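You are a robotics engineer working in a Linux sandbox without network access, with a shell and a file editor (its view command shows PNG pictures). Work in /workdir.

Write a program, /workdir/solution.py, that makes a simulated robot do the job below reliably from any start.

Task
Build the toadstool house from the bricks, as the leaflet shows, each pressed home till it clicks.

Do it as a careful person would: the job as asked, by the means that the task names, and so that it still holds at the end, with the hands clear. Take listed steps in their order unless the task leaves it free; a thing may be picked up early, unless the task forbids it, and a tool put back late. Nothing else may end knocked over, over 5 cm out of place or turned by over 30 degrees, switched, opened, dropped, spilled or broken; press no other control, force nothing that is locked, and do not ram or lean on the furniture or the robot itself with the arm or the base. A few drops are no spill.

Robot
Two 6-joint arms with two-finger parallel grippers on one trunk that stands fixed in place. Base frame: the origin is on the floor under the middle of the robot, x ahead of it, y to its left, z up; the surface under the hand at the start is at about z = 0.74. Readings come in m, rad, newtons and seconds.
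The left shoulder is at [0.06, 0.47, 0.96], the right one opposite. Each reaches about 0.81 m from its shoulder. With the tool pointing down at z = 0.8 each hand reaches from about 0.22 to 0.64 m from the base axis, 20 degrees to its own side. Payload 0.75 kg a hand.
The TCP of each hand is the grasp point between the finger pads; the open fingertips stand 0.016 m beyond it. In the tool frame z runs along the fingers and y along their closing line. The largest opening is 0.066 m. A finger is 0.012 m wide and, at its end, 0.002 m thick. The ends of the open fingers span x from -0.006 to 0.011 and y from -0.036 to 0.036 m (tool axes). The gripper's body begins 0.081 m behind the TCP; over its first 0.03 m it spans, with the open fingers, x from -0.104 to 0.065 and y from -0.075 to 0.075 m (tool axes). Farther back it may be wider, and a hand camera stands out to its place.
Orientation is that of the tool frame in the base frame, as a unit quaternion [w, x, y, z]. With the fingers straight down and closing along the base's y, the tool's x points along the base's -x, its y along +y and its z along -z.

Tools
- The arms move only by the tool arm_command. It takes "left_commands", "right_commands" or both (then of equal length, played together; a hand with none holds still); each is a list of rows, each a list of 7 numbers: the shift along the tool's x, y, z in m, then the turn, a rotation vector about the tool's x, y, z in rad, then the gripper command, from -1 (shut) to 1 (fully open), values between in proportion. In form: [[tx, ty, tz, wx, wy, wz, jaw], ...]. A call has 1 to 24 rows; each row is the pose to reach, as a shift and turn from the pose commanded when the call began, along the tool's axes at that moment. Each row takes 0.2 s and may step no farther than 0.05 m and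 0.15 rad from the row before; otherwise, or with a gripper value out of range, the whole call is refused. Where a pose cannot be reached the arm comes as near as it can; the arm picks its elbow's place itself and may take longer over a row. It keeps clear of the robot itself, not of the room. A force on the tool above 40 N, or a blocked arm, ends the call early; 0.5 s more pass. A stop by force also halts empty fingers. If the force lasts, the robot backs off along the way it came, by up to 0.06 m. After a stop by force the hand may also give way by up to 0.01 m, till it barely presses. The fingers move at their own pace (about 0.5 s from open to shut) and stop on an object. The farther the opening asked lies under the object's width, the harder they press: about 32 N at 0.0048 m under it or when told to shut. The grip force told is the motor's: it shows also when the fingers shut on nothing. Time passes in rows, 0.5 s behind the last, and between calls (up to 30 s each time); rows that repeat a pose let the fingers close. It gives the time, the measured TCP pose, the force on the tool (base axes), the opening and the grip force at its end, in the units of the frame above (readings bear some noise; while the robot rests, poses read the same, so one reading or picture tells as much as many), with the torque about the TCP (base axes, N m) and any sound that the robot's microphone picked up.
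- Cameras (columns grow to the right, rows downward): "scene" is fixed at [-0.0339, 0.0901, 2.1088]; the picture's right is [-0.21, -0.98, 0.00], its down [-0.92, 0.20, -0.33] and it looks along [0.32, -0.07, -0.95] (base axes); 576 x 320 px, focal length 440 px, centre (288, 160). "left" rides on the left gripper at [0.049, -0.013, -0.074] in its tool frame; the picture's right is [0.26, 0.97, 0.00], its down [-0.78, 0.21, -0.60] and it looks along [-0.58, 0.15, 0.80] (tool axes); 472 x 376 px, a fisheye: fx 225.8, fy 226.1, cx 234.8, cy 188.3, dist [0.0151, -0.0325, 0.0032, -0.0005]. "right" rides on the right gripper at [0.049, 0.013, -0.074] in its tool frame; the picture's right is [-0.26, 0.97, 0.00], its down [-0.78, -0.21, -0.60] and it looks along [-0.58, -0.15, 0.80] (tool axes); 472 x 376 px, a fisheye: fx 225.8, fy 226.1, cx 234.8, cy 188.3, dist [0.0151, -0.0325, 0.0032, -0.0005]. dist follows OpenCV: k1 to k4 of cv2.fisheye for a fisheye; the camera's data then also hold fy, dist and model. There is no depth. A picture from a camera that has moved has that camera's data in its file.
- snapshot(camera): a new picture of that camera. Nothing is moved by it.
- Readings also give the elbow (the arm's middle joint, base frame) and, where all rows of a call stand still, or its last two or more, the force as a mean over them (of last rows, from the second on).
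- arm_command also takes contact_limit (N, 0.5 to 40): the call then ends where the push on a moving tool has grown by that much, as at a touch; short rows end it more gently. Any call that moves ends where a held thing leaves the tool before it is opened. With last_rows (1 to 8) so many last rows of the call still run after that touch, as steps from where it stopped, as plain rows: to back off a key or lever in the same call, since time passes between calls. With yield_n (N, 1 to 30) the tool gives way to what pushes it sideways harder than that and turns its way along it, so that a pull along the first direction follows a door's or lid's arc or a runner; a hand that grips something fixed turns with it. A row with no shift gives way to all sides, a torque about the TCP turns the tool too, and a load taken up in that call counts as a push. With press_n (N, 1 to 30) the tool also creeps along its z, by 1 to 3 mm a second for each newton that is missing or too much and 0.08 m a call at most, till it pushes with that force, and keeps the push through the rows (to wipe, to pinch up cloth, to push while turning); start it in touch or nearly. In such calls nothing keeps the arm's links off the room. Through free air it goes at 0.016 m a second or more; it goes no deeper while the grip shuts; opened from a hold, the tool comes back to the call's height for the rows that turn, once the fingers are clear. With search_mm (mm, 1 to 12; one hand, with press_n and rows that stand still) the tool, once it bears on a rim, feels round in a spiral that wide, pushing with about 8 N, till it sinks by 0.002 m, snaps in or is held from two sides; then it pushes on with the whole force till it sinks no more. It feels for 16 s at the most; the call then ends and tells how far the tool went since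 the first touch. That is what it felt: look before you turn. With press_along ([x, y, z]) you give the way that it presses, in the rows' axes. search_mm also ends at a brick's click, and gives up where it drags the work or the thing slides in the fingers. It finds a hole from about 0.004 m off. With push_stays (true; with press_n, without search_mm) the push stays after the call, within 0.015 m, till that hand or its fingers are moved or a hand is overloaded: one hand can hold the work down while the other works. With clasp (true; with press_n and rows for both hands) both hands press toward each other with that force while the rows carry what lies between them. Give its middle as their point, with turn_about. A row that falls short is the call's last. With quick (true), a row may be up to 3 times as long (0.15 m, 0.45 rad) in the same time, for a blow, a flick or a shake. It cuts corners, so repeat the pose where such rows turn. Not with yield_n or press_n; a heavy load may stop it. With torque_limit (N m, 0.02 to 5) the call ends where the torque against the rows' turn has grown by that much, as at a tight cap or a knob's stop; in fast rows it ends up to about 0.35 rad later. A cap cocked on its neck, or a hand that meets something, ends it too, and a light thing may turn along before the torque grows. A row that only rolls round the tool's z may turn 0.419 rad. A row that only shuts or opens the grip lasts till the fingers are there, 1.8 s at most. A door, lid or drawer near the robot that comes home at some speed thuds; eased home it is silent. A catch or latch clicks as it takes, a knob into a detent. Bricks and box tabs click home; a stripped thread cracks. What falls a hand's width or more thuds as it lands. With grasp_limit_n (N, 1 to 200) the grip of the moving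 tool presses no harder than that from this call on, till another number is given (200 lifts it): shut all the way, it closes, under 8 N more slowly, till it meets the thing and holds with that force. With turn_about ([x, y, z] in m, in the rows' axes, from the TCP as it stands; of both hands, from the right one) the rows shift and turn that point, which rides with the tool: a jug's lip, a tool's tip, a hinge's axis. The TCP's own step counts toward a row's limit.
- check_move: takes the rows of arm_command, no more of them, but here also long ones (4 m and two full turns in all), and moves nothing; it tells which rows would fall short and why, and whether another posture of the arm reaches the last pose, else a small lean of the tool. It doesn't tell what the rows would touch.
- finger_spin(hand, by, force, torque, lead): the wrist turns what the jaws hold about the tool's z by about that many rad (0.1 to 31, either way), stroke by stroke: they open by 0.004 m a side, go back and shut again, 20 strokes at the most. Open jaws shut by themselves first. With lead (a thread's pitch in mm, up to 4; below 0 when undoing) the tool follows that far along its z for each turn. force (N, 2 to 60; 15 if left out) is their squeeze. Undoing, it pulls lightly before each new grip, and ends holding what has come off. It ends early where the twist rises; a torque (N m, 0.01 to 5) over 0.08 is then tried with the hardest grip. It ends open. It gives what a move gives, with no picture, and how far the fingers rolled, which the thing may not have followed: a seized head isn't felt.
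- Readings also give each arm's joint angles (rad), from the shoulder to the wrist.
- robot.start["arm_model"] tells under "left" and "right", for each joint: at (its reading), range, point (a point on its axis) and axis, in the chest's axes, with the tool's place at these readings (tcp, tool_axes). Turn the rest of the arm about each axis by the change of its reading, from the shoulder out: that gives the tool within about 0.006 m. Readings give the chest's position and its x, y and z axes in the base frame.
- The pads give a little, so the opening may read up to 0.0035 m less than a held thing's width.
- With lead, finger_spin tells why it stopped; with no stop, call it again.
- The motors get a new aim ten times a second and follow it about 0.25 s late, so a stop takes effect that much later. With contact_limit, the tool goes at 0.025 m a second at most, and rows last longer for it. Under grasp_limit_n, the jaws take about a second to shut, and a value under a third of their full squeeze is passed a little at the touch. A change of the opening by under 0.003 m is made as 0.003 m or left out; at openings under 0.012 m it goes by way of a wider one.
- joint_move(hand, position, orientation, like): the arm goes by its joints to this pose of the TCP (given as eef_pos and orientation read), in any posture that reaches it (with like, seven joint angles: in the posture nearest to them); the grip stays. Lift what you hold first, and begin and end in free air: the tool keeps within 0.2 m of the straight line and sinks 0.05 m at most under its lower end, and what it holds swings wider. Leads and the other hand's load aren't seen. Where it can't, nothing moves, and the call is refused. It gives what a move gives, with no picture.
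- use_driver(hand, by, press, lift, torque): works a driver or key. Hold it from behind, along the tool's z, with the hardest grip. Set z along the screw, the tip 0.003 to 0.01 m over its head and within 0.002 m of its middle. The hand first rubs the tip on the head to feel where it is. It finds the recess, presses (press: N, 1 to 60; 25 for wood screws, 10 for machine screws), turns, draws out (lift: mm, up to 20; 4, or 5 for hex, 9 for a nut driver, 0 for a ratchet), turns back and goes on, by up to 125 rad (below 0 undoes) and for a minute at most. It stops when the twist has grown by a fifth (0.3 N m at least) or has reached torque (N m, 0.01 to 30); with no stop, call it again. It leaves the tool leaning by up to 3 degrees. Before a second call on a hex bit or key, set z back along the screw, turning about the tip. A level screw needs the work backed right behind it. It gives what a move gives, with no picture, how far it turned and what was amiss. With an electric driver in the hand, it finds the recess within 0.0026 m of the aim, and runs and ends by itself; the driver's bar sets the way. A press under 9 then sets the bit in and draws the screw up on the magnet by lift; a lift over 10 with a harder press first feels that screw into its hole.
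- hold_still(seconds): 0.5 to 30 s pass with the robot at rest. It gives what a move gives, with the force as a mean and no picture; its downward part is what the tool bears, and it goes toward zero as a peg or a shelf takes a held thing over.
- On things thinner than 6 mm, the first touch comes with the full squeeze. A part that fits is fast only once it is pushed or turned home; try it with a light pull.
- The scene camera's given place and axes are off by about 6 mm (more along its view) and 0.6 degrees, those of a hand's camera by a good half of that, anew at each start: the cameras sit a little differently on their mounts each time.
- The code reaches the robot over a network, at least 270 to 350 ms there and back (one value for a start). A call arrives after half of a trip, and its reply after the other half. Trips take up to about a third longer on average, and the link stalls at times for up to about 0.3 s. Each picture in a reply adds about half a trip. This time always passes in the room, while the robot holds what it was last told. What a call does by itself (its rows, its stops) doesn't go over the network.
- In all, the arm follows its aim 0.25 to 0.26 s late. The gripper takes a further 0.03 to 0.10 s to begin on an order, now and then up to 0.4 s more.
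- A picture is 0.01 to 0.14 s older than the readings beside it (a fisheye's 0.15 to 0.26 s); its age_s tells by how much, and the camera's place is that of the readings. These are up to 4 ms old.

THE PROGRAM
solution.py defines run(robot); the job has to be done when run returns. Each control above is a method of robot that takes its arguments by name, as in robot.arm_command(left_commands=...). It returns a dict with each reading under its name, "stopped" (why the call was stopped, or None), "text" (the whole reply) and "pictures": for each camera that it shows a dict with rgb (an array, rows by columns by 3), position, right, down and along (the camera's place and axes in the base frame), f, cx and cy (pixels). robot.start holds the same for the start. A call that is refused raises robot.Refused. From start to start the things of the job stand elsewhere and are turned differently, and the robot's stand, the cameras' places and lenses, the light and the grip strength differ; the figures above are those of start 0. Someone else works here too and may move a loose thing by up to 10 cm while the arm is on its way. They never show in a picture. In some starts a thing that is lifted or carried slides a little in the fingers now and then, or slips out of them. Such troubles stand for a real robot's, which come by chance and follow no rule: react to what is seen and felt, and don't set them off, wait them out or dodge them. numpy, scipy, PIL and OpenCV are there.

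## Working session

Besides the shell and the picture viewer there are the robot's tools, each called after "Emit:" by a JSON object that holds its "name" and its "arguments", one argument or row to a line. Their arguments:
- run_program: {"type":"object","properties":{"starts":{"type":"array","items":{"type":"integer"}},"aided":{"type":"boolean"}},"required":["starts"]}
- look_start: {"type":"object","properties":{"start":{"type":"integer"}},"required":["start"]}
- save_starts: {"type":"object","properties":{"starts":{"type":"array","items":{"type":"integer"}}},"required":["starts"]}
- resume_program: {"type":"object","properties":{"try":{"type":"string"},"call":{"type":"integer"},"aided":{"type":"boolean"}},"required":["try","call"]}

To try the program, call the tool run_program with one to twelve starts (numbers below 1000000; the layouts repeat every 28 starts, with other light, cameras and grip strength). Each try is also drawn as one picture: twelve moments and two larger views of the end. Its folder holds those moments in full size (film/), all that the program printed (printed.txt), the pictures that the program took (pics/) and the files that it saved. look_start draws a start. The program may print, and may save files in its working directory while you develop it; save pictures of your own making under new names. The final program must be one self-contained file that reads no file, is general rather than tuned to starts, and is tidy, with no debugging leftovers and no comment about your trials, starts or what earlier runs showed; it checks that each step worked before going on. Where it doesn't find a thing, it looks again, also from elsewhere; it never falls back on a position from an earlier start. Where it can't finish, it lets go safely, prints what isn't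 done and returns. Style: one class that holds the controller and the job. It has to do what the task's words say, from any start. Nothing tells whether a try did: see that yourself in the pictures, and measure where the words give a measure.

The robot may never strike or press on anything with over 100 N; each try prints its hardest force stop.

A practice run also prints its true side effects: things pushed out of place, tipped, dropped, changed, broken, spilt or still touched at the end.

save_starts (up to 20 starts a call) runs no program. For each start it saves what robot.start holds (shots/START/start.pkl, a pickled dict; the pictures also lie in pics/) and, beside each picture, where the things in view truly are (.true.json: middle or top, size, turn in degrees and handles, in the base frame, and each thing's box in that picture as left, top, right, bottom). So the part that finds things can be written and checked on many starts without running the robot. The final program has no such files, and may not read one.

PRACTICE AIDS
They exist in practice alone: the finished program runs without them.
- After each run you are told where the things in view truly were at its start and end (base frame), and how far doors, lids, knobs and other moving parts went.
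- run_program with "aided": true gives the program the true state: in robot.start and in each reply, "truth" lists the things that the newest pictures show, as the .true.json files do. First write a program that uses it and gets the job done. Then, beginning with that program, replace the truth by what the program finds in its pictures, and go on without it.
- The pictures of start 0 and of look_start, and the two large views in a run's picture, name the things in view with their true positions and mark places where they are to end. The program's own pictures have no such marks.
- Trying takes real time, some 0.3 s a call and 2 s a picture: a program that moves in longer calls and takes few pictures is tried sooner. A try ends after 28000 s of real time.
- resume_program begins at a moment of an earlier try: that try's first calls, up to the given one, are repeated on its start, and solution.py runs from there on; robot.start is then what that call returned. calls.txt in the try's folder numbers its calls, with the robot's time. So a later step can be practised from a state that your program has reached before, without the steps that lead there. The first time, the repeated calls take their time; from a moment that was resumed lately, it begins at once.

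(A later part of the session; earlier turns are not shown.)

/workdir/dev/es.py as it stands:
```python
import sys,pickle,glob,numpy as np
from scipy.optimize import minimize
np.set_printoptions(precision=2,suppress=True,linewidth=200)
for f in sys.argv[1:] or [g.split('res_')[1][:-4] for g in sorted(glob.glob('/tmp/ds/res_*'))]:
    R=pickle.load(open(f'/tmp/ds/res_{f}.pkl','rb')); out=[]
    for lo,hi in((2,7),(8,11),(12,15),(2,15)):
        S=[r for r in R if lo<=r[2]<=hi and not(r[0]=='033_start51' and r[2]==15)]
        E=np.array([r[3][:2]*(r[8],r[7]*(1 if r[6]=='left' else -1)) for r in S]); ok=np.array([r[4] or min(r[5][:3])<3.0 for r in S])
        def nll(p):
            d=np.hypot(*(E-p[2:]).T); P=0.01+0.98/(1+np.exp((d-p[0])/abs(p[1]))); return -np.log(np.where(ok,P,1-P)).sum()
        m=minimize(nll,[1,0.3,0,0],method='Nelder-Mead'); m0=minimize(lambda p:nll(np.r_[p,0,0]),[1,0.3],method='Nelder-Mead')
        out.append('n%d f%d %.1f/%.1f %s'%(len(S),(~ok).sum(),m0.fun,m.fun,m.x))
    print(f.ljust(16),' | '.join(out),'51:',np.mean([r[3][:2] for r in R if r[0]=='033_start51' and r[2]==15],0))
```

```bash
cd /workdir; export OMP_NUM_THREADS=1 OPENBLAS_NUM_THREADS=1
(python dev/ev.py none dens dens+soft swell > /tmp/a.txt 2>&1 & python dev/ev.py gate drop gate+dens gate+dens+swell+soft > /tmp/b.txt 2>&1; wait); cat /tmp/a.txt /tmp/b.txt; python dev/es.py
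```

```text
Still running in the background as job /tmp/bash_jobs.1000/93644fc9f5e5 (pid 12615).
```

```bash
cd /workdir; export OMP_NUM_THREADS=1 OPENBLAS_NUM_THREADS=1; cat /tmp/a.txt /tmp/b.txt; python dev/es.py
```

```text
none 685 279
dens 685 301
dens+soft 685 301
swell 685 283
gate 685 286
drop 685 286
gate+dens 685 319
gate+dens+swell+soft 685 297
dens+soft        n259 f59 108.6/104.5 [ 0.88  0.17 -0.17 -0.01] | n167 f25 60.2/59.0 [1.09 0.26 0.16 0.06] | n182 f41 88.1/86.5 [ 1.12  0.37 -0.23  0.01] | n608 f125 262.3/259.8 [ 0.99  0.27 -0.12 -0.  ] 51: [-0.23 -0.41]
dens             n259 f59 107.7/104.0 [ 0.89  0.18 -0.16 -0.02] | n167 f25 59.2/58.5 [1.08 0.26 0.12 0.05] | n182 f41 87.7/86.5 [ 1.09  0.37 -0.18 -0.02] | n608 f125 259.9/257.5 [ 0.99  0.26 -0.11 -0.02] 51: [-0.22 -0.43]
drop             n259 f59 108.3/105.8 [ 0.93  0.2  -0.15  0.  ] | n167 f25 60.0/58.7 [1.11 0.26 0.17 0.06] | n182 f41 88.2/86.6 [ 1.15  0.38 -0.23 -0.02] | n608 f125 261.1/259.1 [ 1.03  0.28 -0.12  0.  ] 51: [-0.27 -0.56]
gate+dens+swell+soft n259 f59 103.0/100.6 [ 0.89  0.18 -0.13 -0.01] | n167 f25 61.1/59.8 [1.13 0.28 0.18 0.08] | n182 f41 86.4/84.8 [ 1.09  0.35 -0.22  0.02] | n608 f125 255.9/254.3 [ 1.01  0.28 -0.09  0.  ] 51: [-0.18 -0.99]
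gate+dens        n259 f59 103.8/100.9 [ 0.91  0.19 -0.14 -0.02] | n167 f25 59.9/58.7 [1.1  0.26 0.17 0.05] | n182 f41 86.6/84.8 [ 1.09  0.35 -0.22 -0.02] | n608 f125 254.7/252.6 [ 1.    0.27 -0.1  -0.02] 51: [-0.18 -1.  ]
gate             n259 f59 104.1/100.9 [ 0.89  0.18 -0.15 -0.02] | n167 f25 61.5/60.4 [1.1  0.27 0.14 0.07] | n182 f41 85.2/83.7 [ 1.08  0.34 -0.18 -0.05] | n608 f125 255.0/252.8 [ 0.99  0.26 -0.11 -0.01] 51: [-0.17 -1.01]
none             n259 f59 110.7/105.8 [ 0.89  0.17 -0.19 -0.01] | n167 f25 62.1/61.0 [1.1  0.28 0.15 0.08] | n182 f41 87.5/86.2 [ 1.02  0.33 -0.18  0.03] | n608 f125 264.7/261.7 [ 0.97  0.26 -0.13  0.01] 51: [-0.21  0.38]
swell            n259 f59 102.9/99.7 [ 0.89  0.17 -0.16  0.01] | n167 f25 62.4/61.2 [1.15 0.3  0.17 0.1 ] | n182 f41 86.8/85.7 [ 1.04  0.35 -0.16  0.06] | n608 f125 257.6/255.6 [ 1.    0.27 -0.11  0.03] 51: [-0.19  0.39]
```

```bash
cd /workdir; ls; ls dev; wc -l src/*; cat /tmp/bash_jobs.1000/93644fc9f5e5/stdout | tail -30
```

```text
__pycache__
bak
dev
pics
runs
shots
solution.py
src
start0
band.py
base.py
cal14.pkl
cam.py
cls1.py
col.py
dbg.py
dump.py
e1.py
e2.py
e3.py
e4.py
ed.py
es.py
ev.py
exp_common.py
kin.py
kp.py
layouts.pkl
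ld.py
lg.py
lib.py
main.py
mk.sh
mont.py
ov.py
p1.py
pic.py
pk.py
pr.py
proto.py
r1.py
r2.py
r3.py
r4.py
replay.py
s1.py
s2.py
s3.py
sync.py
t1.py
t2.py
t3.py
t4.py
t5.py
t6.py
t7.py
t8.py
tr.sh
tries.py
variants.py
vis.py
    80 src/a_geometry.py
    83 src/b_shapes.py
   204 src/c_vision.py
   106 src/d_arm.py
    81 src/e_room.py
    78 src/f_find.py
   120 src/g_plan.py
   418 src/k_control.py
   656 src/l_job.py
  1826 total
none 685 279
dens 685 301
dens+soft 685 301
swell 685 283
gate 685 286
drop 685 286
gate+dens 685 319
gate+dens+swell+soft 685 297
dens+soft        n259 f59 108.6/104.5 [ 0.88  0.17 -0.17 -0.01] | n167 f25 60.2/59.0 [1.09 0.26 0.16 0.06] | n182 f41 88.1/86.5 [ 1.12  0.37 -0.23  0.01] | n608 f125 262.3/259.8 [ 0.99  0.27 -0.12 -0.  ] 51: [-0.23 -0.41]
dens             n259 f59 107.7/104.0 [ 0.89  0.18 -0.16 -0.02] | n167 f25 59.2/58.5 [1.08 0.26 0.12 0.05] | n182 f41 87.7/86.5 [ 1.09  0.37 -0.18 -0.02] | n608 f125 259.9/257.5 [ 0.99  0.26 -0.11 -0.02] 51: [-0.22 -0.43]
drop             n259 f59 108.3/105.8 [ 0.93  0.2  -0.15  0.  ] | n167 f25 60.0/58.7 [1.11 0.26 0.17 0.06] | n182 f41 88.2/86.6 [ 1.15  0.38 -0.23 -0.02] | n608 f125 261.1/259.1 [ 1.03  0.28 -0.12  0.  ] 51: [-0.27 -0.56]
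gate+dens+swell+soft n259 f59 103.0/100.6 [ 0.89  0.18 -0.13 -0.01] | n167 f25 61.1/59.8 [1.13 0.28 0.18 0.08] | n182 f41 86.4/84.8 [ 1.09  0.35 -0.22  0.02] | n608 f125 255.9/254.3 [ 1.01  0.28 -0.09  0.  ] 51: [-0.18 -0.99]
gate+dens        n259 f59 103.8/100.9 [ 0.91  0.19 -0.14 -0.02] | n167 f25 59.9/58.7 [1.1  0.26 0.17 0.05] | n182 f41 86.6/84.8 [ 1.09  0.35 -0.22 -0.02] | n608 f125 254.7/252.6 [ 1.    0.27 -0.1  -0.02] 51: [-0.18 -1.  ]
gate             n259 f59 104.1/100.9 [ 0.89  0.18 -0.15 -0.02] | n167 f25 61.5/60.4 [1.1  0.27 0.14 0.07] | n182 f41 85.2/83.7 [ 1.08  0.34 -0.18 -0.05] | n608 f125 255.0/252.8 [ 0.99  0.26 -0.11 -0.01] 51: [-0.17 -1.01]
none             n259 f59 110.7/105.8 [ 0.89  0.17 -0.19 -0.01] | n167 f25 62.1/61.0 [1.1  0.28 0.15 0.08] | n182 f41 87.5/86.2 [ 1.02  0.33 -0.18  0.03] | n608 f125 264.7/261.7 [ 0.97  0.26 -0.13  0.01] 51: [-0.21  0.38]
swell            n259 f59 102.9/99.7 [ 0.89  0.17 -0.16  0.01] | n167 f25 62.4/61.2 [1.15 0.3  0.17 0.1 ] | n182 f41 86.8/85.7 [ 1.04  0.35 -0.16  0.06] | n608 f125 257.6/255.6 [ 1.    0.27 -0.11  0.03] 51: [-0.19  0.39]
```

```bash
cd /workdir; cat src/a_geometry* src/b_shapes* src/c_vision*
```

```text
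"""Builds the toadstool house of the leaflet from toy bricks with two arms and their cameras."""
from itertools import islice
from types import SimpleNamespace as Record

import cv2
import numpy as np
from scipy.spatial.transform import Rotation

TABLE = 0.74
PITCH, BRICK_H, PLATE_H = 0.016, 0.0192, 0.0064
STUD_H, STUD_R, HOLE_R = 0.0042, 0.0047, 0.0030
WIDE, FORCE_LIMIT = 0.066, 36
UP = np.array([0.0, 0.0, 1.0])
DOWN = np.diag([-1.0, 1.0, -1.0])


# ---------------------------------------------------------------- rigid motions

def turn(vector):
    return Rotation.from_rotvec(vector).as_matrix()


def turn_of(matrix):
    return Rotation.from_matrix(matrix[:3, :3]).as_rotvec()


def rot_y(angle):
    c, s = np.cos(angle), np.sin(angle)
    return np.array([[c, 0, s], [0, 1, 0], [-s, 0, c]])


def rot_z(angle):
    c, s = np.cos(angle), np.sin(angle)
    return np.array([[c, -s, 0], [s, c, 0], [0, 0, 1]])


def pose(rotation=np.eye(3), place=(0, 0, 0)):
    result = np.eye(4)
    result[:3, :3], result[:3, 3] = rotation, place
    return result


def shift(x=0.0, y=0.0, z=0.0):
    return pose(place=(x, y, z))


def on_table(xy, yaw):
    return pose(rot_z(yaw), (xy[0], xy[1], TABLE))


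def inverse(frame):
    return pose(frame[:3, :3].T, -frame[:3, :3].T @ frame[:3, 3])


def apply(frame, points):
    return np.asarray(points) @ frame[:3, :3].T + frame[:3, 3]


def yaw_of(frame):
    return np.arctan2(frame[1, 0], frame[0, 0])


def gap(a, b):
    """The shift and turn that take frame b to frame a, in the axes that both are given in."""
    return np.r_[a[:3, 3] - b[:3, 3], turn_of(a[:3, :3] @ b[:3, :3].T)]


def nudged(frame, step):
    return pose(turn(step[3:]) @ frame[:3, :3], frame[:3, 3] + step[:3])


def grid(*axes):
    return np.stack(np.meshgrid(*axes, indexing="ij"), -1).reshape(-1, len(axes))


def span(half, step):
    return np.arange(-np.floor(half / step + 1e-6), np.floor(half / step + 1e-6) + 1) * step


norm = np.linalg.norm


# ---------------------------------------------------------------- the bricks' shapes

EDGE, STUD, HOLE = 0, 1, 2


def make_shape(columns, rows, height, form="box"):
    """A brick about the middle of its foot: convex solids, edge samples and skin samples."""
    a, b, h = columns * PITCH / 2 - 1e-4, rows * PITCH / 2 - 1e-4, height
    studs = grid(np.arange(columns) - (columns - 1) / 2, np.arange(rows) - (rows - 1) / 2, [0]) * PITCH + h * UP
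    edges, solids = [], []

    def line(p, q):
        p, q = np.array(p), np.array(q)
        count = max(1, int(norm(q - p) / 0.0025))
        edges.extend(np.r_[p + (q - p) * (i + 0.5) / count, (q - p) / norm(q - p), EDGE] for i in range(count))

    def circle(centre, radius, count, role):
        for t in (np.arange(count) + 0.5) * 2 * np.pi / count:
            edges.append(np.r_[centre + radius * np.array([np.cos(t), np.sin(t), 0]), -np.sin(t), np.cos(t), 0, role])

    profile = [(-a, 0), (a, 0), (a, h), (-a, h)]
    if form == "slope":
        profile, studs = [(-a, 0), (a, 0), (a, 0.0067), (0, h), (-a, h)], studs[studs[:, 0] < 0]
    prisms, sides = [profile], list(zip(profile, profile[1:] + profile[:1]))
    if form == "arch":
        c = a - PITCH
        prisms = [[(x0, z), (x1, z), (x1, h), (x0, h)] for x0, x1, z in ((-a, -c, 0), (c, a, 0), (-c, c, 0.0128))]
        sides = sides[1:] + [((-a, 0), (-c, 0)), ((c, 0), (a, 0))]
    if form == "round":
        t = np.arange(16) * np.pi / 8
        solids.append(np.r_[np.c_[np.cos(t), np.sin(t), 0 * t, 0 * t - 0.985 * a], [[0, 0, -1, 0], [0, 0, 1, -h]]])
        for z in (0, h):
            circle(z * UP, a, 40, EDGE)
    else:
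        for (x0, z0), (x1, z1) in sides:
            for y in (-b, b):
                line((x0, y, z0), (x1, y, z1))
        for x, z in profile:
            line((x, -b, z), (x, b, z))
        for prism in prisms:
            planes = [[0, 1, 0, -b], [0, -1, 0, -b]]
            for (x0, z0), (x1, z1) in zip(prism, prism[1:] + prism[:1]):
                n = np.array([z1 - z0, x0 - x1]) / np.hypot(z1 - z0, x0 - x1)
                planes.append([n[0], 0, n[1], -n @ (x0, z0)])
            solids.append(np.array(planes))
    for stud in studs:
        circle(stud + STUD_H * UP, STUD_R, 10, STUD)
        circle(stud + STUD_H * UP, HOLE_R, 10, HOLE)
    edges = np.array(edges)
    edges[:, :3] *= 0.992 if form == "round" else 1
    inner = grid(span(a - 0.002, 0.0045), span(b - 0.002, 0.0045), np.arange(0.002, h, 0.005))
    inner = inner[np.any([(inner @ s[:, :3].T + s[:, 3]).max(1) < -0.001 for s in solids], 0)]
    ring = grid(span(a + 0.006, 0.003), span(b + 0.006, 0.003), [0.002, h])
    beyond = norm(ring[:, :2], axis=1) - a if form == "round" else (np.abs(ring[:, :2]) - (a, b)).max(1)
    return Record(half=np.array([a, b]), height=h, studs=studs, solids=solids, edges=edges, inner=inner,
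                  ring=ring[(beyond > 0.0015) & (beyond < 0.0055)], corners=grid([-a, a], [-b, b], [0, h + STUD_H]),
                  period={"slope": 2 * np.pi}.get(form, np.pi / 2 if columns == rows else np.pi))


SHAPES = {"base": make_shape(8, 6, PLATE_H), "2x2": make_shape(2, 2, BRICK_H), "2x4": make_shape(4, 2, BRICK_H),
          "flat": make_shape(4, 2, PLATE_H), "slope": make_shape(2, 2, BRICK_H, "slope"),
          "arch": make_shape(6, 2, BRICK_H, "arch"), "round": make_shape(2, 2, BRICK_H, "round")}


def hides(shape, frame, points, eye, through=False):
    """Which points the shape hides from the eye; with through, which sight lines meet it at all."""
    points, eye = apply(inverse(frame), points), apply(inverse(frame), eye)
    way = eye - points
    first = -9.0 if through else 0.0
    hidden = np.zeros(len(points), bool)
    for planes in shape.solids:
        rate = way @ planes[:, :3].T
        rate[np.abs(rate) < 1e-12] = 1e-12
        t = -(points @ planes[:, :3].T + planes[:, 3] + (-0.001 if through else 0.0002)) / rate
        hidden |= np.where(rate < 0, t, first).max(1).clip(first) < np.where(rate > 0, t, 1).min(1)
    for part in (0.15, 0.55, 0.95):
        t = (shape.height + STUD_H * part - points[:, 2]) / np.where(np.abs(way[:, 2]) < 1e-9, 1e-9, way[:, 2])
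        at = points[:, :2] + t[:, None] * way[:, :2]
        near = (t > first) & (t < 1) & (np.abs(at) < shape.half + 0.001).all(1)
        hidden[near] |= (norm(at[near, None] - shape.studs[:, :2], axis=2) < STUD_R + 0.0004).any(1)
    return hidden


# ---------------------------------------------------------------- pictures

HUES = {"red": (0, 26), "orange": (-49, 20), "yellow": (-86, 17), "green": (-153, 35), "blue": (122, 35)}
COLOURS = list(HUES) + ["white"]


def given_pose(picture):
    u, _, v = np.linalg.svd(np.stack([picture["right"], picture["down"], picture["along"]], 1))
    return pose(u @ v, picture["position"])


def project(view, points):
    lens, local = view.lens, apply(inverse(view.pose), points)
    if "dist" not in lens:
        return local[..., :2] / local[..., 2:] * lens["f"] + (lens["cx"], lens["cy"])
    radius = np.hypot(local[..., 0], local[..., 1]) + 1e-12
    angle = np.arctan2(radius, local[..., 2])
    scale = angle * np.polyval(np.r_[lens["dist"][::-1], 1], np.minimum(angle, 1.5) ** 2) / radius
    return local[..., :2] * scale[..., None] * (lens["f"], lens["fy"]) + (lens["cx"], lens["cy"])


def unproject(view, pixels, height):
    """Where the sight lines of the pixels meet the level plane at this height."""
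    lens = view.lens
    flat = (np.asarray(pixels, float) - (lens["cx"], lens["cy"])) / (lens["f"], lens.get("fy", lens["f"]))
    way = np.concatenate([flat, np.ones_like(flat[..., :1])], -1)
    if "dist" in lens:
        angle = radius = norm(flat, axis=-1, keepdims=True) + 1e-12
        for _ in range(5):
            angle = np.minimum(radius / np.polyval(np.r_[lens["dist"][::-1], 1], angle ** 2), 1.5)
        way = np.concatenate([flat / radius * np.sin(angle), np.cos(angle)], -1)
    way = way @ view.pose[:3, :3].T
    return view.pose[:3, 3] + way * (height - view.pose[2, 3]) / np.minimum(way[..., 2:], -1e-3)


def lookup(layer, pixels):
    rows = np.clip(pixels[..., 1] + 0.5, 0, layer.shape[0] - 1).astype(int)
    return layer[rows, np.clip(pixels[..., 0] + 0.5, 0, layer.shape[1] - 1).astype(int)]


def make_view(picture, camera=None):
    """A picture with its camera's pose, the parts of it that the robot covers, and its colour and edge layers."""
    view = Record(lens=picture, pose=given_pose(picture) if camera is None else camera)
    image = view.image = cv2.GaussianBlur(picture["rgb"].astype(np.float32), (0, 0), 0.7)
    top, low = image.max(2), image.min(2)
    pixels = grid(np.arange(image.shape[1], step=4), np.arange(image.shape[0], step=4))
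    floor = unproject(view, pixels, TABLE)
    plain = lookup((low > 70) & (low > 0.5 * top), pixels)
    work = plain & (np.abs(floor[:, :2] - (0.43, 0.03)) < (0.17, 0.5)).all(1)
    table = view.table = np.median(lookup(image, pixels[work if work.sum() > 200 else plain | ~plain.any()]), 0) + 1
    dark = (top < min(105, 0.52 * table.max())) & (top - low < 14 + 0.15 * top)
    dark = cv2.morphologyEx(dark.astype(np.uint8), cv2.MORPH_OPEN, np.ones((3, 3), np.uint8))
    _, labels, stats, _ = cv2.connectedComponentsWithStats(dark)
    robot = (stats[:, 4] > 600)[labels] & (labels > 0)
    view.clear = cv2.dilate(robot.astype(np.uint8), np.ones((7, 7), np.uint8)) == 0
    view.clear[:3] = view.clear[-3:] = view.clear[:, :3] = view.clear[:, -3:] = False
    logs = np.log(image / table + 0.06)
    redness, blueness = logs[..., 0] - logs[..., 1], logs[..., 2] - logs[..., 1]
    chroma, hue = np.hypot(redness, blueness), np.degrees(np.arctan2(blueness, redness))
    strong = np.clip((chroma - 0.3) / 0.25, 0, 1)
    layers = [strong * (np.abs((hue - middle + 180) % 360 - 180) < half) for middle, half in HUES.values()]
    view.pale = (0.9 * blueness - 0.4 * redness) * (1 - strong)
    layers.append(np.clip(view.pale / 0.11, 0, 1))
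    view.colours = np.stack(layers, 2).astype(np.float32)
    gx, gy = (cv2.Sobel(image, cv2.CV_32F, *order) / 8 for order in ((1, 0), (0, 1)))
    power = (gx * gx + gy * gy).sum(2, keepdims=True)
    view.grain = np.stack([(gx * gx - gy * gy).sum(2), 2 * (gx * gy).sum(2)], 2) / (power + 5.0 ** 2)
    return view


def unhidden(view, points, solids, through=False):
    keep = np.ones(len(points), bool)
    for kind, frame in solids:
        keep[keep] = ~hides(SHAPES[kind], frame, points[keep], view.pose[:3, 3], through)
    return keep


def visible_edges(view, parts, frame, others, masked=True):
    """Rows of point, direction and role, in the frame's axes, of the parts' edges that the camera can see."""
    edges = np.vstack([np.c_[apply(p.pose, e[:, :3]), e[:, 3:6] @ p.pose[:3, :3].T, e[:, 6]]
                       for p in parts for e in [SHAPES[p.kind].edges]])
    if masked:
        edges = edges[lookup(view.clear, project(view, apply(frame, edges[:, :3])))]
    return edges[unhidden(view, apply(frame, edges[:, :3]), [(p.kind, frame @ p.pose) for p in parts] + list(others))]


def across(view, frame, edges):
    """The edge samples in the room and in the picture, and their normals there (inward on a circle)."""
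    points = apply(frame, edges[:, :3])
    pixels = project(view, points)
    along = project(view, points + 1e-4 * edges[:, 3:6] @ frame[:3, :3].T) - pixels
    return points, pixels, along[:, ::-1] * (1, -1) / (norm(along, axis=1, keepdims=True) + 1e-12)


def edge_offsets(view, pixels, normals, roles, reach):
    """How far along its normal each sample's edge lies in the picture, and how much to trust that."""
    steps = span(reach + 0.5, 0.5)
    at = (pixels[:, None] + steps[:, None] * normals[:, None]).astype(np.float32)
    profile = cv2.remap(view.image, at[..., 0], at[..., 1], cv2.INTER_LINEAR, borderMode=cv2.BORDER_REPLICATE)
    slope, steps = profile[:, 2:] - profile[:, :-2], steps[1:-1]
    signed = slope.sum(2) / np.sqrt(3) * np.where(roles == HOLE, -1, 1)[:, None]
    power = np.where(roles[:, None] == EDGE, norm(slope, axis=2), signed.clip(0))
    left, middle, right = power[:, :-2], power[:, 1:-1], power[:, 2:]
    merit = ((middle >= left) & (middle > right)) * np.sqrt(middle) * np.exp(-0.72 * (steps[1:-1] / reach) ** 2)
    best = (np.arange(len(pixels)), merit.argmax(1))
    left, middle, right = left[best], middle[best], right[best]
    offsets = steps[1:-1][best[1]] + 0.25 * (left - right) / np.minimum(left - 2 * middle + right, -1e-6)
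    return offsets.clip(-reach, reach), (merit[best] > 0) * middle ** 2 / (middle ** 2 + 8.0 ** 2)


def fit_edges(view, edges_at, frame, spread, reaches=(4, 3, 2, 2, 1.5)):
    """Moves the frame till its edges lie on those of the picture; spread is its doubt along and about its axes."""
    start, edges = frame, None
    axes = np.kron(np.eye(2), start[:3, :3])
    prior = axes @ np.diag(np.asarray(spread, float) ** -2) @ axes.T
    for index, reach in enumerate(reaches):
        edges = edges_at(frame) if index % 2 == 0 else edges
        if len(edges) < 12:
            return Record(pose=start, match=0.0, count=0, information=np.zeros((6, 6)))
        points, pixels, normals = across(view, frame, edges)
        offsets, trust = edge_offsets(view, pixels, normals, edges[:, 6], reach)
        rates = np.stack([((project(view, points + 1e-5 * d) - pixels) * normals).sum(1) * 1e5 for d in np.eye(3)], 1)
        rates = np.c_[rates, np.cross(points - frame[:3, 3], rates)]
        step = np.zeros(6)
        for power in (1, 1, 2, 2):
            weights = trust / (1 + ((offsets - rates @ step) / (0.25 * reach)) ** 2) ** power
            information = rates.T @ (rates * weights[:, None])
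            step = np.linalg.solve(information + prior, rates.T @ (weights * offsets) - prior @ gap(frame, start))
        frame = nudged(frame, step)
    match = float(np.mean(trust * (np.abs(offsets - rates @ step) < 0.8)))
    return Record(pose=frame, match=match, count=len(edges), information=information)


def colour_samples(view, parts, frame, others):
    """Points, in the frame's axes, that should show a part's colour (weight above 0) or should not (below 0)."""
    points, colours, weights = [], [], []
    solids = [(p.kind, frame @ p.pose) for p in parts]
    for index, part in enumerate(parts):
        shape = SHAPES[part.kind]
        rest = solids[:index] + solids[index + 1:] + list(others)
        inner, ring = apply(part.pose, shape.inner), apply(part.pose, shape.ring)
        inner = inner[unhidden(view, apply(frame, inner), rest)]
        ring = ring[unhidden(view, apply(frame, ring), solids + list(others), through=True)]
        for chosen, sign in ((inner, 1.0), (ring, -1.0)):
            points.append(chosen)
            colours += [COLOURS.index(part.colour)] * len(chosen)
            weights += [sign] * len(chosen)
    return np.vstack(points), np.array(colours, int), np.array(weights)


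def colour_score(view, samples, frame, moves):
    """For each shift of the frame: the share of right colour within the outline, less that just outside it."""
    points, colours, signs = samples
    pixels = project(view, apply(frame, points) + moves[:, None])
    shown = np.take_along_axis(lookup(view.colours, pixels), colours[None, :, None], 2)[..., 0]
    clear = lookup(view.clear, pixels)
    inside, outside = (((shown * clear) @ side) / np.maximum(clear @ side, 0.35 * side.sum() + 1)
                       for side in (1.0 * (signs > 0), 1.0 * (signs < 0)))
    return inside - outside


def thinned(count, most):
    return np.random.default_rng(0).permutation(count)[:most]


def search(view, parts, guess, reach, yaws, others=(), keep=2):
    """The likeliest frames within reach of the guess, turned by any of the yaws, by colour and run of the edges."""
    step = max(0.002, reach / 12)
    moves = grid(span(reach, step), span(reach, step), [0])
    blur = 0.5 * step * view.lens["f"] / norm(guess[:3, 3] - view.pose[:3, 3])
    grain = cv2.GaussianBlur(view.grain * view.clear[..., None], (0, 0), max(blur, 0.5))
    found = []
    for yaw in yaws:
        frame = pose(rot_z(yaw) @ guess[:3, :3], guess[:3, 3])
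        edges = visible_edges(view, parts, frame, others, masked=False)
        points, _, normals = across(view, frame, edges[thinned(len(edges), 260)])
        doubled = np.c_[normals[:, 0] ** 2 - normals[:, 1] ** 2, 2 * normals.prod(1)]
        score = (lookup(grain, project(view, points + moves[:, None])) * doubled).sum((1, 2)) / max(len(points), 1)
        samples = colour_samples(view, parts, frame, others)
        score += 0.6 * colour_score(view, [s[thinned(len(s), 260)] for s in samples], frame, moves)
        found += [(score[i], moves[i], yaw) for i in np.argsort(-score)[:12]]
    best = []
    for _, move, yaw in sorted(found, key=lambda entry: -entry[0]):
        if len(best) < keep and all(norm(move - m) > 3 * step or abs(yaw - y) > 0.4 for m, y in best):
            best.append((move, yaw))
    return [pose(rot_z(yaw) @ guess[:3, :3], guess[:3, 3] + move) for move, yaw in best]


def locate(view, parts, guesses, spread, others=(), masked=True):
    """The best fit of the parts from any of the guesses; its merit joins the edges' and the colours' match."""
    def edges_at(frame):
        return visible_edges(view, parts, frame, others, masked)

    fits = [fit_edges(view, edges_at, guess, spread, (5, 4, 3, 3, 2, 2, 1.5)) for guess in guesses]
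    for fit in fits:
        fit.colour = colour_score(view, colour_samples(view, parts, fit.pose, others), fit.pose, np.zeros((1, 3)))[0]
        fit.merit = fit.match + 0.5 * fit.colour
    return max(fits, key=lambda fit: fit.merit)


def part(kind, colour, frame=np.eye(4)):
    return Record(kind=kind, colour=colour, pose=frame)
```

```bash
cd /workdir; cat src/d_arm* src/e_room* src/f_find* src/g_plan*
```

```text
# ---------------------------------------------------------------- the arms

SIDE = {"left": 1, "right": -1}
SHOULDER = {hand: np.array([0.06, 0.47 * side, 0.96]) for hand, side in SIDE.items()}
PARKED = {hand: pose(DOWN, (0.3, 0.47 * side, 1.0)) for hand, side in SIDE.items()}
UPPER_ARM, FOREARM, HAND = np.array([0.0595, 0, 0.3]), 0.3, 0.1997
JOINT_LOW = np.array([-3.05, -1.815, 0.035, -3.05, -1.83, -3.05])
JOINT_HIGH = np.array([3.05, 1.2217, 2.62, 3.05, 2.199, 3.05])
CHEST, CHEST_FACING = np.array([0.179, 0, 0.833]), rot_y(-0.4)[:, 0]


def chain(hand, q):
    """The tool's frame at the joint angles (waist, shoulder, elbow, roll, wrist, spin), and its Jacobian."""
    waist = rot_z(q[0])
    elbow = SHOULDER[hand] + waist @ rot_y(q[1]) @ UPPER_ARM
    forearm = waist @ rot_y(q[1] + q[2])
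    wrist = elbow + FOREARM * forearm[:, 2]
    rolled = forearm @ rot_z(q[3])
    tool = rolled @ rot_y(q[4]) @ rot_z(q[5])
    tip = wrist + HAND * tool[:, 2]
    axes = np.array([UP, waist[:, 1], waist[:, 1], forearm[:, 2], rolled[:, 1], tool[:, 2]])
    levers = tip - np.array([SHOULDER[hand], SHOULDER[hand], elbow, wrist, wrist, wrist])
    return pose(tool, tip), np.c_[np.cross(axes, levers), axes].T


def joints_for(hand, tool):
    """The joint angles, elbow up, for this frame of the tool; out of reach, the arm is stretched toward it."""
    wrist = tool[:3, 3] - HAND * tool[:3, 2] - SHOULDER[hand]
    upper, crank = norm(UPPER_ARM), np.arctan2(UPPER_ARM[0], UPPER_ARM[2])
    cosine = (wrist @ wrist - upper ** 2 - FOREARM ** 2) / (2 * upper * FOREARM)
    bend, waist = np.arccos(np.clip(cosine, -1, 0.99)), np.arctan2(wrist[1], wrist[0])
    rise = np.arctan2(norm(wrist[:2]), wrist[2]) - np.arctan2(FOREARM * np.sin(bend), upper + FOREARM * np.cos(bend))
    rest = (rot_z(waist) @ rot_y(rise + bend)).T @ tool[:3, :3]
    return np.array([waist, rise - crank, bend + crank, np.arctan2(rest[1, 2], rest[0, 2]),
                     np.arccos(np.clip(rest[2, 2], -1, 1)), np.arctan2(rest[2, 1], -rest[2, 0])])


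def body_margin(tool):
    """How far the rim of the gripper's body stays from the slanted plane that the robot keeps clear before its trunk."""
    return CHEST_FACING @ (apply(tool, -0.078 * UP) - CHEST) - 0.078 * norm(np.cross(CHEST_FACING, tool[:3, 2]))


def joint_margin(hand, tool):
    """How far, in rad, the joints stay from their ends, a stretched elbow, a straight wrist and the trunk."""
    q = joints_for(hand, tool)
    return min((q - JOINT_LOW).min(), (JOINT_HIGH - q).min(), q[2] - 0.4, q[4] - 0.15, 1.9 - abs(q[3]),
               6 * (body_margin(tool) - 0.012))


def reading_pose(reading, hand):
    rotation = Rotation.from_quat(np.roll(reading[hand + "_orientation"], -1)).as_matrix()
    return pose(rotation, reading[hand + "_eef_pos"])


# The open fingers' tips in the tool's frame: the outline that the hand's camera sees of each.
FINGERTIP = np.array([[10.9, 43.6, 1], [9.05, 33, 16], [-1.25, 33, 16], [-6.6, 34.4, 1]]) / 1000


def camera_mount(picture, tool):
    """The camera's frame in the tool's, corrected by where the open fingertips show in its picture."""
    view, edges = make_view(picture), []
    for side in (-1, 1):
        corners = (FINGERTIP * (1, side, 1))[::-side]
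        edges += [np.r_[a + (b - a) * t, (b - a) / norm(b - a), STUD]
                  for a, b in zip(corners, corners[1:]) for t in np.linspace(0.15, 0.85, 8)]
    edges = np.array(edges)
    moves = grid(span(0.009, 0.001), span(0.009, 0.001), span(0.008, 0.002))
    normals = across(view, tool, edges)[2]
    pixels = project(view, apply(tool, edges[:, :3] + moves[:, None]))
    brightness = view.image.max(2)
    contrast = (lookup(brightness, pixels + 2 * normals) - lookup(brightness, pixels - 2 * normals)).clip(-30, 50)
    start = tool @ shift(*moves[contrast.mean(1).argmax()])
    seen = fit_edges(view, lambda _: edges, start, [0.006] * 3 + [1e-5] * 3, (3, 2.5, 2, 2)).pose
    return inverse(seen) @ view.pose


# The joints' stiffness in N m/rad, and how far a joint's aim has to lead it to move it back or forth, in rad.
STIFFNESS = np.array([43, 265, 360, 37, 37, 10])


def usual_leads(hand, q):
    reach = norm(chain(hand, q)[0][:2, 3] - SHOULDER[hand][:2])
    return np.array([[-2.6, -12 - 72 * reach, -12, -0.5, -6.5, -3.6], [2.3, 5 - 20 * reach, 3.5, 1.0, 1.8, 2.2]]) / 1000


# How far an arm may truly be from its readings: joint offsets, sag with reach, the tool's seat, and a local rest.
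ARM_DOUBT = np.array([0.02] + [0.03] * 7 + [0.002] * 3 + [0.007] * 3 + [0.0007] * 3 + [0.003] * 3)
LOCAL = slice(14, 20)


def true_tool(hand, q, errors):
    reach = norm(chain(hand, q)[0][:2, 3] - SHOULDER[hand][:2]) - 0.5
    tool = chain(hand, q + errors[:6] + reach * np.r_[0, errors[6:8], 0, 0, 0])[0]
    return nudged(tool @ nudged(np.eye(4), errors[8:14]), errors[LOCAL])


PAD, TIP = (0.002, 0, 0.011), (0.009, 0, 0.016)


def grasp_frame(x, y, tips, heading, lean):
    """The tool over a point, fingers leaning toward the heading, with their lowest corner at the height tips."""
    tool = pose(rot_z(heading) @ rot_y(-lean) @ DOWN)
    pad, corner = apply(tool, [PAD, TIP])
    return shift(x - pad[0], y - pad[1], tips - corner[2]) @ tool


# ---------------------------------------------------------------- the room

CELL = 0.002
CELLS = grid(np.arange(-0.8, 0.8, CELL), np.arange(0, 1.1, CELL))[:, ::-1].reshape(800, 550, 2)
SHEET, SHEET_LEAN = np.array([0.425, 0.30]), np.radians(30)

# The gripper's body, its camera and what lies behind them, as points in the tool's frame.
BODY = np.vstack([grid(np.linspace(-0.104, 0.065, 9), np.linspace(-0.075, 0.075, 8), [-0.078]),
                  grid([0.04, 0.055, 0.07], span(0.03, 0.015), [-0.069]), grid([0.085], span(0.03, 0.015), [-0.09]),
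                  grid(np.linspace(-0.13, 0.08, 8), span(0.06, 0.03), [-0.14]), grid(*[span(0.05, 0.025)] * 2, [-0.2])])


def cell_of(points):
    return (points[..., :2] - CELLS[0, 0]) / CELL


def hand_points(opening):
    across_, out, side, back = grid(np.linspace(0, 1, 4), [0, 0.5, 1], [-1, 1], np.linspace(0, 0.31, 10) ** 2).T
    x = (1 - across_) * (-0.002 - 0.36 * back) + across_ * (0.009 + 0.13 * back)
    y = side * (opening / 2 + out * np.minimum(0.003 + 0.6 * back, 0.042))
    return np.vstack([np.c_[x, y, 0.016 - back], BODY])


def clearance(heights, hand, tool, points):
    """How high the points that ride with the tool, and the forearm, stay above the map of heights."""
    wrist = tool[:3, 3] - HAND * tool[:3, 2]
    forearm = wrist + np.outer(np.linspace(0, 0.4, 10), (SHOULDER[hand] - wrist) * (1, 1, 0)) - 0.05 * UP
    points = np.vstack([apply(tool, points), forearm])
    return (points[:, 2] - lookup(heights, cell_of(points))).min()


def height_map(ground, solids, margin):
    """The heights of the ground and the solids on it, each grown sideways by the margin."""
    heights = ground.copy()
    for kind, frame in sorted(solids, key=lambda solid: apply(solid[1], SHAPES[solid[0]].corners)[:, 2].max()):
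        corners = apply(frame, SHAPES[kind].corners)
        cv2.fillConvexPoly(heights, cv2.convexHull(cell_of(corners).round().astype(np.int32)), corners[:, 2].max())
    size = 2 * round(margin / CELL) + 1
    return cv2.dilate(np.maximum(heights, ground), cv2.getStructuringElement(cv2.MORPH_ELLIPSE, (size, size)))


def is_free(heights, kind, frame):
    return lookup(heights, cell_of(apply(frame, SHAPES[kind].edges[::2, :3]))).max() < TABLE + 0.001


def on_sheet(flat):
    """Points of the leaflet, given from its middle, in the frame of its lower edge."""
    up = flat[:, 1] + SHEET[1] / 2
    return np.c_[up * np.sin(SHEET_LEAN), flat[:, 0], up * np.cos(SHEET_LEAN)]


def ground_with(leaflet):
    behind, aside = np.moveaxis((CELLS - leaflet[:2, 3]) @ leaflet[:2, :2], 2, 0) + [[[0.008]], [[0]]]
    under = (behind > 0) & (behind < 0.35) & (np.abs(aside) < SHEET[0] / 2 + 0.012)
    return (TABLE + under * np.minimum(0.01 + behind / np.tan(SHEET_LEAN), 0.275)).astype(np.float32)


def find_leaflet(view):
    """The frame of the leaflet's lower edge: a sheet full of print, lighter than what lies round it."""
    grey = view.image.min(2)
    paper = cv2.morphologyEx(grey, cv2.MORPH_CLOSE, np.ones((27, 27), np.uint8))
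    ink = cv2.GaussianBlur(((grey < 0.65 * paper) & view.clear).astype(np.float32), (0, 0), 4).clip(0, 0.2) - 0.06
    light = cv2.GaussianBlur(np.log(view.image[..., 2] + 20), (0, 0), 1)
    flat = grid(span(0.25, 0.025), span(0.175, 0.025))
    beyond = (np.abs(flat) - SHEET / 2).max(1)
    points, signs = on_sheet(flat), 1.0 * (beyond < -0.014) - (beyond > 0.004)
    border = grid(np.linspace(-1, 1, 20), [-1, 1])
    rims = [on_sheet(np.vstack([border, border[:, ::-1]]) * (SHEET / 2 + out)) for out in (-0.006, 0.006)]
    best = on_table((0.7, 0.05), 0)
    for reach, step, swing, weight in ((0.36, 0.02, 0.8, 0), (0.05, 0.005, 0.24, 1.5), (0.008, 0.002, 0.03, 1.5)):
        moves, found = grid(span(reach, step), span(reach, step), [0]), []
        for frame in (best @ pose(rot_z(yaw)) for yaw in span(swing, swing / 8)):
            face, inner, outer = (project(view, apply(frame, p) + moves[:, None]) for p in (points, *rims))
            edge = (lookup(light, inner) - lookup(light, outer)).clip(-0.15, 0.15)
            score = lookup(ink * view.clear, face) @ signs
            score += weight * (edge * lookup(view.clear, inner) * lookup(view.clear, outer)).sum(1)
            found.append((score.max(), shift(*moves[score.argmax()]) @ frame))
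        score, best = max(found, key=lambda entry: entry[0])
    return best if score > 15 else None


# ---------------------------------------------------------------- finding bricks

NEAR = 0.30


def outline(view, points, grow=0):
    """The part of the picture that a convex body with these corners covers."""
    a, b = np.triu_indices(len(points), 1)
    points = np.vstack([points[a] + t * (points[b] - points[a]) for t in np.linspace(0, 1, 5)])
    mask = np.zeros(view.clear.shape, np.uint8)
    points = points[apply(inverse(view.pose), points)[:, 2] > 0.01]
    if len(points):
        hull = cv2.convexHull(project(view, points).round().astype(np.int32))
        cv2.fillConvexPoly(mask, hull, 1)
        cv2.polylines(mask, [hull], True, 1, 2 * grow + 1)
    return mask > 0


def patches(view, covered, reach):
    """Colour, place and area of each brick-sized patch within reach of the camera."""
    floor = np.dstack([CELLS[::2, ::2], np.full(CELLS[::2, ::2].shape[:2], TABLE + 0.012)])
    pixels = project(view, floor)
    ahead = apply(inverse(view.pose), floor)
    free = lookup(view.clear & ~covered, pixels) & (ahead[..., 2] > 0.3 * norm(ahead, axis=2))
    free &= (norm(ahead, axis=2) < reach + 0.06) & (np.abs(floor[..., :2] - (0.5, 0)) < (0.33, 0.68)).all(2)
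    coloured = cv2.dilate(view.colours[..., :-1].max(2), np.ones((5, 5))) > 0.3
    usual = cv2.medianBlur((128 + 300 * view.pale).clip(0, 255).astype(np.uint8), 91) / 300 - 128 / 300
    white = (cv2.GaussianBlur(view.pale, (0, 0), 1) > usual.clip(-0.08, 0.04) + 0.06) & ~coloured
    found = []
    for index, colour in enumerate(COLOURS):
        mask = (lookup(white if colour == "white" else view.colours[..., index] > 0.5, pixels) & free).astype(np.uint8)
        for operation in (cv2.MORPH_CLOSE, cv2.MORPH_OPEN):
            mask = cv2.morphologyEx(mask, operation, np.ones((3, 3), np.uint8))
        _, _, stats, middles = cv2.connectedComponentsWithStats(mask)
        for cells, middle in zip(stats[1:, 4], middles[1:]):
            place, area = np.r_[CELLS[0, 0] + 2 * CELL * middle, TABLE], cells * (2 * CELL) ** 2
            if 0.0005 < area < (0.02 if colour == "green" else 0.009) and norm(place - view.pose[:3, 3]) < reach:
                found.append(Record(colour=colour, place=place, area=area))
    return found


def share_shown(view, parts, frame):
    """How much of the parts' outline lies in the clear part of the picture."""
    return lookup(view.clear, project(view, apply(frame, SHAPES[parts[0].kind].ring))).mean()


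def dark_holes(view, shape, frame):
    """The count of the studs whose holes show dark, less that of the studs that show none."""
    angles = np.arange(8) * np.pi / 4
    tops, rim = shape.studs + STUD_H * UP, 0.0043 * np.c_[np.cos(angles), np.sin(angles), 0 * angles]
    holes, rims, grey = project(view, apply(frame, tops)), project(view, apply(frame, tops[:, None] + rim)), view.image.sum(2)
    contrast = 1 - lookup(grey, holes) / (np.median(lookup(grey, rims), 1) + 1)
    return (np.clip(contrast / 0.06, 0, 2) - 1) @ lookup(view.clear, holes)


def identify(view, parts, place, others):
    """The best fit of the parts, turned any way, near this place, with the evidence that it is they."""
    shape = SHAPES[parts[0].kind]
    yaws = np.arange(0, (shape.period if len(parts) == 1 else 2 * np.pi) - 0.01, np.pi / (12 if shape.half[0] < 0.04 else 20))
    guesses = search(view, parts, on_table(place, 0), 0.007 + 0.35 * shape.half[0], yaws, others)
    fit = locate(view, parts, guesses, [0.01, 0.01, 0.003, 0.03, 0.03, 0.2], others)
    fit.parts = parts
    fit.evidence = fit.count * (fit.match - 0.4) + 100 * fit.colour + 10 * dark_holes(view, shape, fit.pose)
    return fit


def stud_off(view, parts, frame, others):
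    """Whether the colours' outline fits clearly better a stud farther, as where only the studs have been matched."""
    moves = grid(span(PITCH, PITCH), span(PITCH, PITCH), [0]) @ frame[:3, :3].T
    scores = colour_score(view, colour_samples(view, parts, frame, others), frame, moves)
    return scores.max() > scores[4] + 0.1


def convincing(parts, fit):
    needed = 0.2 if any(p.colour == "white" for p in parts) else max(1.15 - fit.match, 0.45)
    return fit.count > 40 and fit.match > 0.38 and fit.colour > needed


# ---------------------------------------------------------------- the leaflet's steps

# The round bricks go in beside the finished house: the hand leans away from it, turned and tilted by so much.
ROUND_WAYS = [(0.7, 0.47), (0.35, 0.47), (0.0, 0.5), (-0.25, 0.61)]


def make_step(colour, kind, column, level, row=3.5, overhang=0):
    """A brick about this column and row of the base plate, its x pointing outward; it is held over the studs it sits on."""
    place = ((column - 3.5) * PITCH, (row - 2.5) * PITCH, PLATE_H + level * BRICK_H)
    step = part(kind, colour, pose(rot_z(np.pi * (column < 3.5)), place))
    step.ways, step.middle = [(0, 0), (np.pi, 0)], -overhang * PITCH / 2
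    if kind == "round":
        step.ways = [(np.sign(place[0]) * (np.pi / 2 + inward), lean) for inward, lean in ROUND_WAYS]
    step.grasps = [grasp_frame(step.middle, 0, finger_height(kind), heading, lean) for heading, lean in step.ways]
    return step


def finger_height(kind):
    return 0.001 if kind == "flat" else 0.0075


STEPS = [make_step(*entry) for entry in (
    ("white", "2x2", 1.5, 0), ("white", "2x2", 5.5, 0), ("yellow", "2x2", 1.5, 1), ("yellow", "2x2", 5.5, 1),
    ("white", "arch", 3.5, 2), ("red", "2x4", 1.5, 3, 3.5, 1), ("red", "2x4", 5.5, 3, 3.5, 1),
    ("white", "2x2", 2.5, 4), ("red", "2x2", 4.5, 4), ("red", "slope", 0.5, 4), ("red", "slope", 6.5, 4),
    ("red", "2x2", 3.5, 5), ("red", "slope", 1.5, 5), ("white", "slope", 5.5, 5), ("red", "flat", 3.5, 6),
    ("orange", "round", 0.5, 0, 0.5), ("blue", "round", 6.5, 0, 0.5))]
BASE = part("base", "green")


def alike(a, b):
    return (a.kind, a.colour) == (b.kind, b.colour)


def heading_to(hand, point):
    return np.arctan2(point[1] - SHOULDER[hand][1], point[0] - SHOULDER[hand][0])


def reach_to(hand, points):
    return norm(np.asarray(points)[..., :2] - SHOULDER[hand][:2], axis=-1)


def twins(kind, frame):
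    """All frames in which the brick looks the same."""
    return [frame @ pose(rot_z(yaw)) for yaw in np.arange(0, 6.2, SHAPES[kind].period)]


def between(a, b, count):
    return [nudged(a, t * gap(b, a)) for t in np.linspace(0, 1, count)]


def opening_for(hand, tool, heights, askew=False):
    """The widest opening at which the hand can come to this pose round a brick, or 0."""
    if joint_margin(hand, tool) > 0:
        for opening in (0.056,) if askew else (0.048, 0.042, 0.038):
            points = hand_points(opening)
            if min(clearance(heights, hand, tool @ shift(z=-back), points) for back in (0, 0.02)) > 0:
                return opening
    return 0


def ways_to_take(hand, kind, frame, heights):
    """The grasps by which the hand can take a brick: the tool in its frame, before and after the fingers turn it."""
    shape, far = SHAPES[kind], reach_to(hand, frame[:3, 3])
    square = shape.half[0] < PITCH
    for skew, lean in grid([0, 0.15, -0.15, 0.3, -0.3, 0.5, -0.5][:7 if square else 5], [0, 0.2, 0.38, 0.54, 0.68, 0.85]):
        for x in {0, (PITCH - shape.half[0]).round(3) * (lean > 0.5), (0.009 - shape.half[0]).round(3) * (lean > 0.8)}:
            for quarter in range(0, 4, 1 if square else 2) if far + x < 0.61 + 0.2 * lean else ():
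                tips = finger_height("flat" if kind == "slope" and quarter % 2 else kind)
                before, after = (pose(rot_z(quarter * np.pi / 2)) @ grasp_frame(x, 0, tips, heading, lean)
                                 for heading in (skew, skew * (kind == "round")))
                if opening_for(hand, frame @ before, heights, not np.allclose(before, after)):
                    risk = 3 * abs(skew) + (tips < finger_height(kind)) + 0.5 * (shape.half[0] + x < 0.012)
                    yield Record(lean=lean, before=before, after=after, risk=risk)


def stud_pairs(kind, heading, point, weight=120):
    """The pairs of studs that the fingertips can rest on, those nearest to this heading and point first."""
    studs, pairs = SHAPES[kind].studs + STUD_H * UP, []
    for a, b in zip(*np.triu_indices(len(studs), 1)):
        apart, middle = studs[b] - studs[a], (studs[a] + studs[b]) / 2
        swing = (np.arctan2(apart[1], apart[0]) - heading) % np.pi - np.pi / 2
        if norm(apart) < 0.059:
            pairs.append(Record(place=middle + 0.003 * rot_z(heading + swing)[:, 0], heading=heading + swing,
                                opening=norm(apart) - 0.0025,
                                cost=2 * abs(swing) + weight * norm(middle[:2] - point) - 20 * norm(apart)))
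    return sorted(pairs, key=lambda pair: pair.cost)


def touch_on(hand, frame, pair, leans, heights):
    """The tool, in the thing's frame, with its fingertips on the studs at the first lean that will do, or None."""
    points = hand_points(pair.opening)
    for lean in leans:
        touch = grasp_frame(*pair.place, pair.heading, lean)
        if joint_margin(hand, frame @ touch) > 0.05 and clearance(heights, hand, frame @ touch, points) > 0.001:
            return touch
    return None


def house_solids(site, steps):
    return [(step.kind, site @ step.pose) for step in steps]


def building_grasp(hand, site, step):
    """The step's grasp that leaves the joints room and leans least across the arm, and that room."""
    def room(grasp):
        tool = site @ step.pose @ grasp
        margin = min(joint_margin(hand, tool), joint_margin(hand, shift(z=0.03) @ tool), 0.2)
        return margin, -round(abs(rot_z(heading_to(hand, tool[:3, 3]))[:, 1] @ tool[:3, 2]), 3)

    grasp = max(step.grasps, key=room)
    return grasp, room(grasp)[0]


def can_build(hand, site, steps, ground, margin):
    """Whether the hand reaches the steps on a base plate at this site, with the leaflet out of the way."""
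    return all(room > margin and clearance(ground, hand, site @ step.pose @ grasp, hand_points(0.048)) > 0.01
               for step in steps for grasp, room in [building_grasp(hand, site, step)])
```

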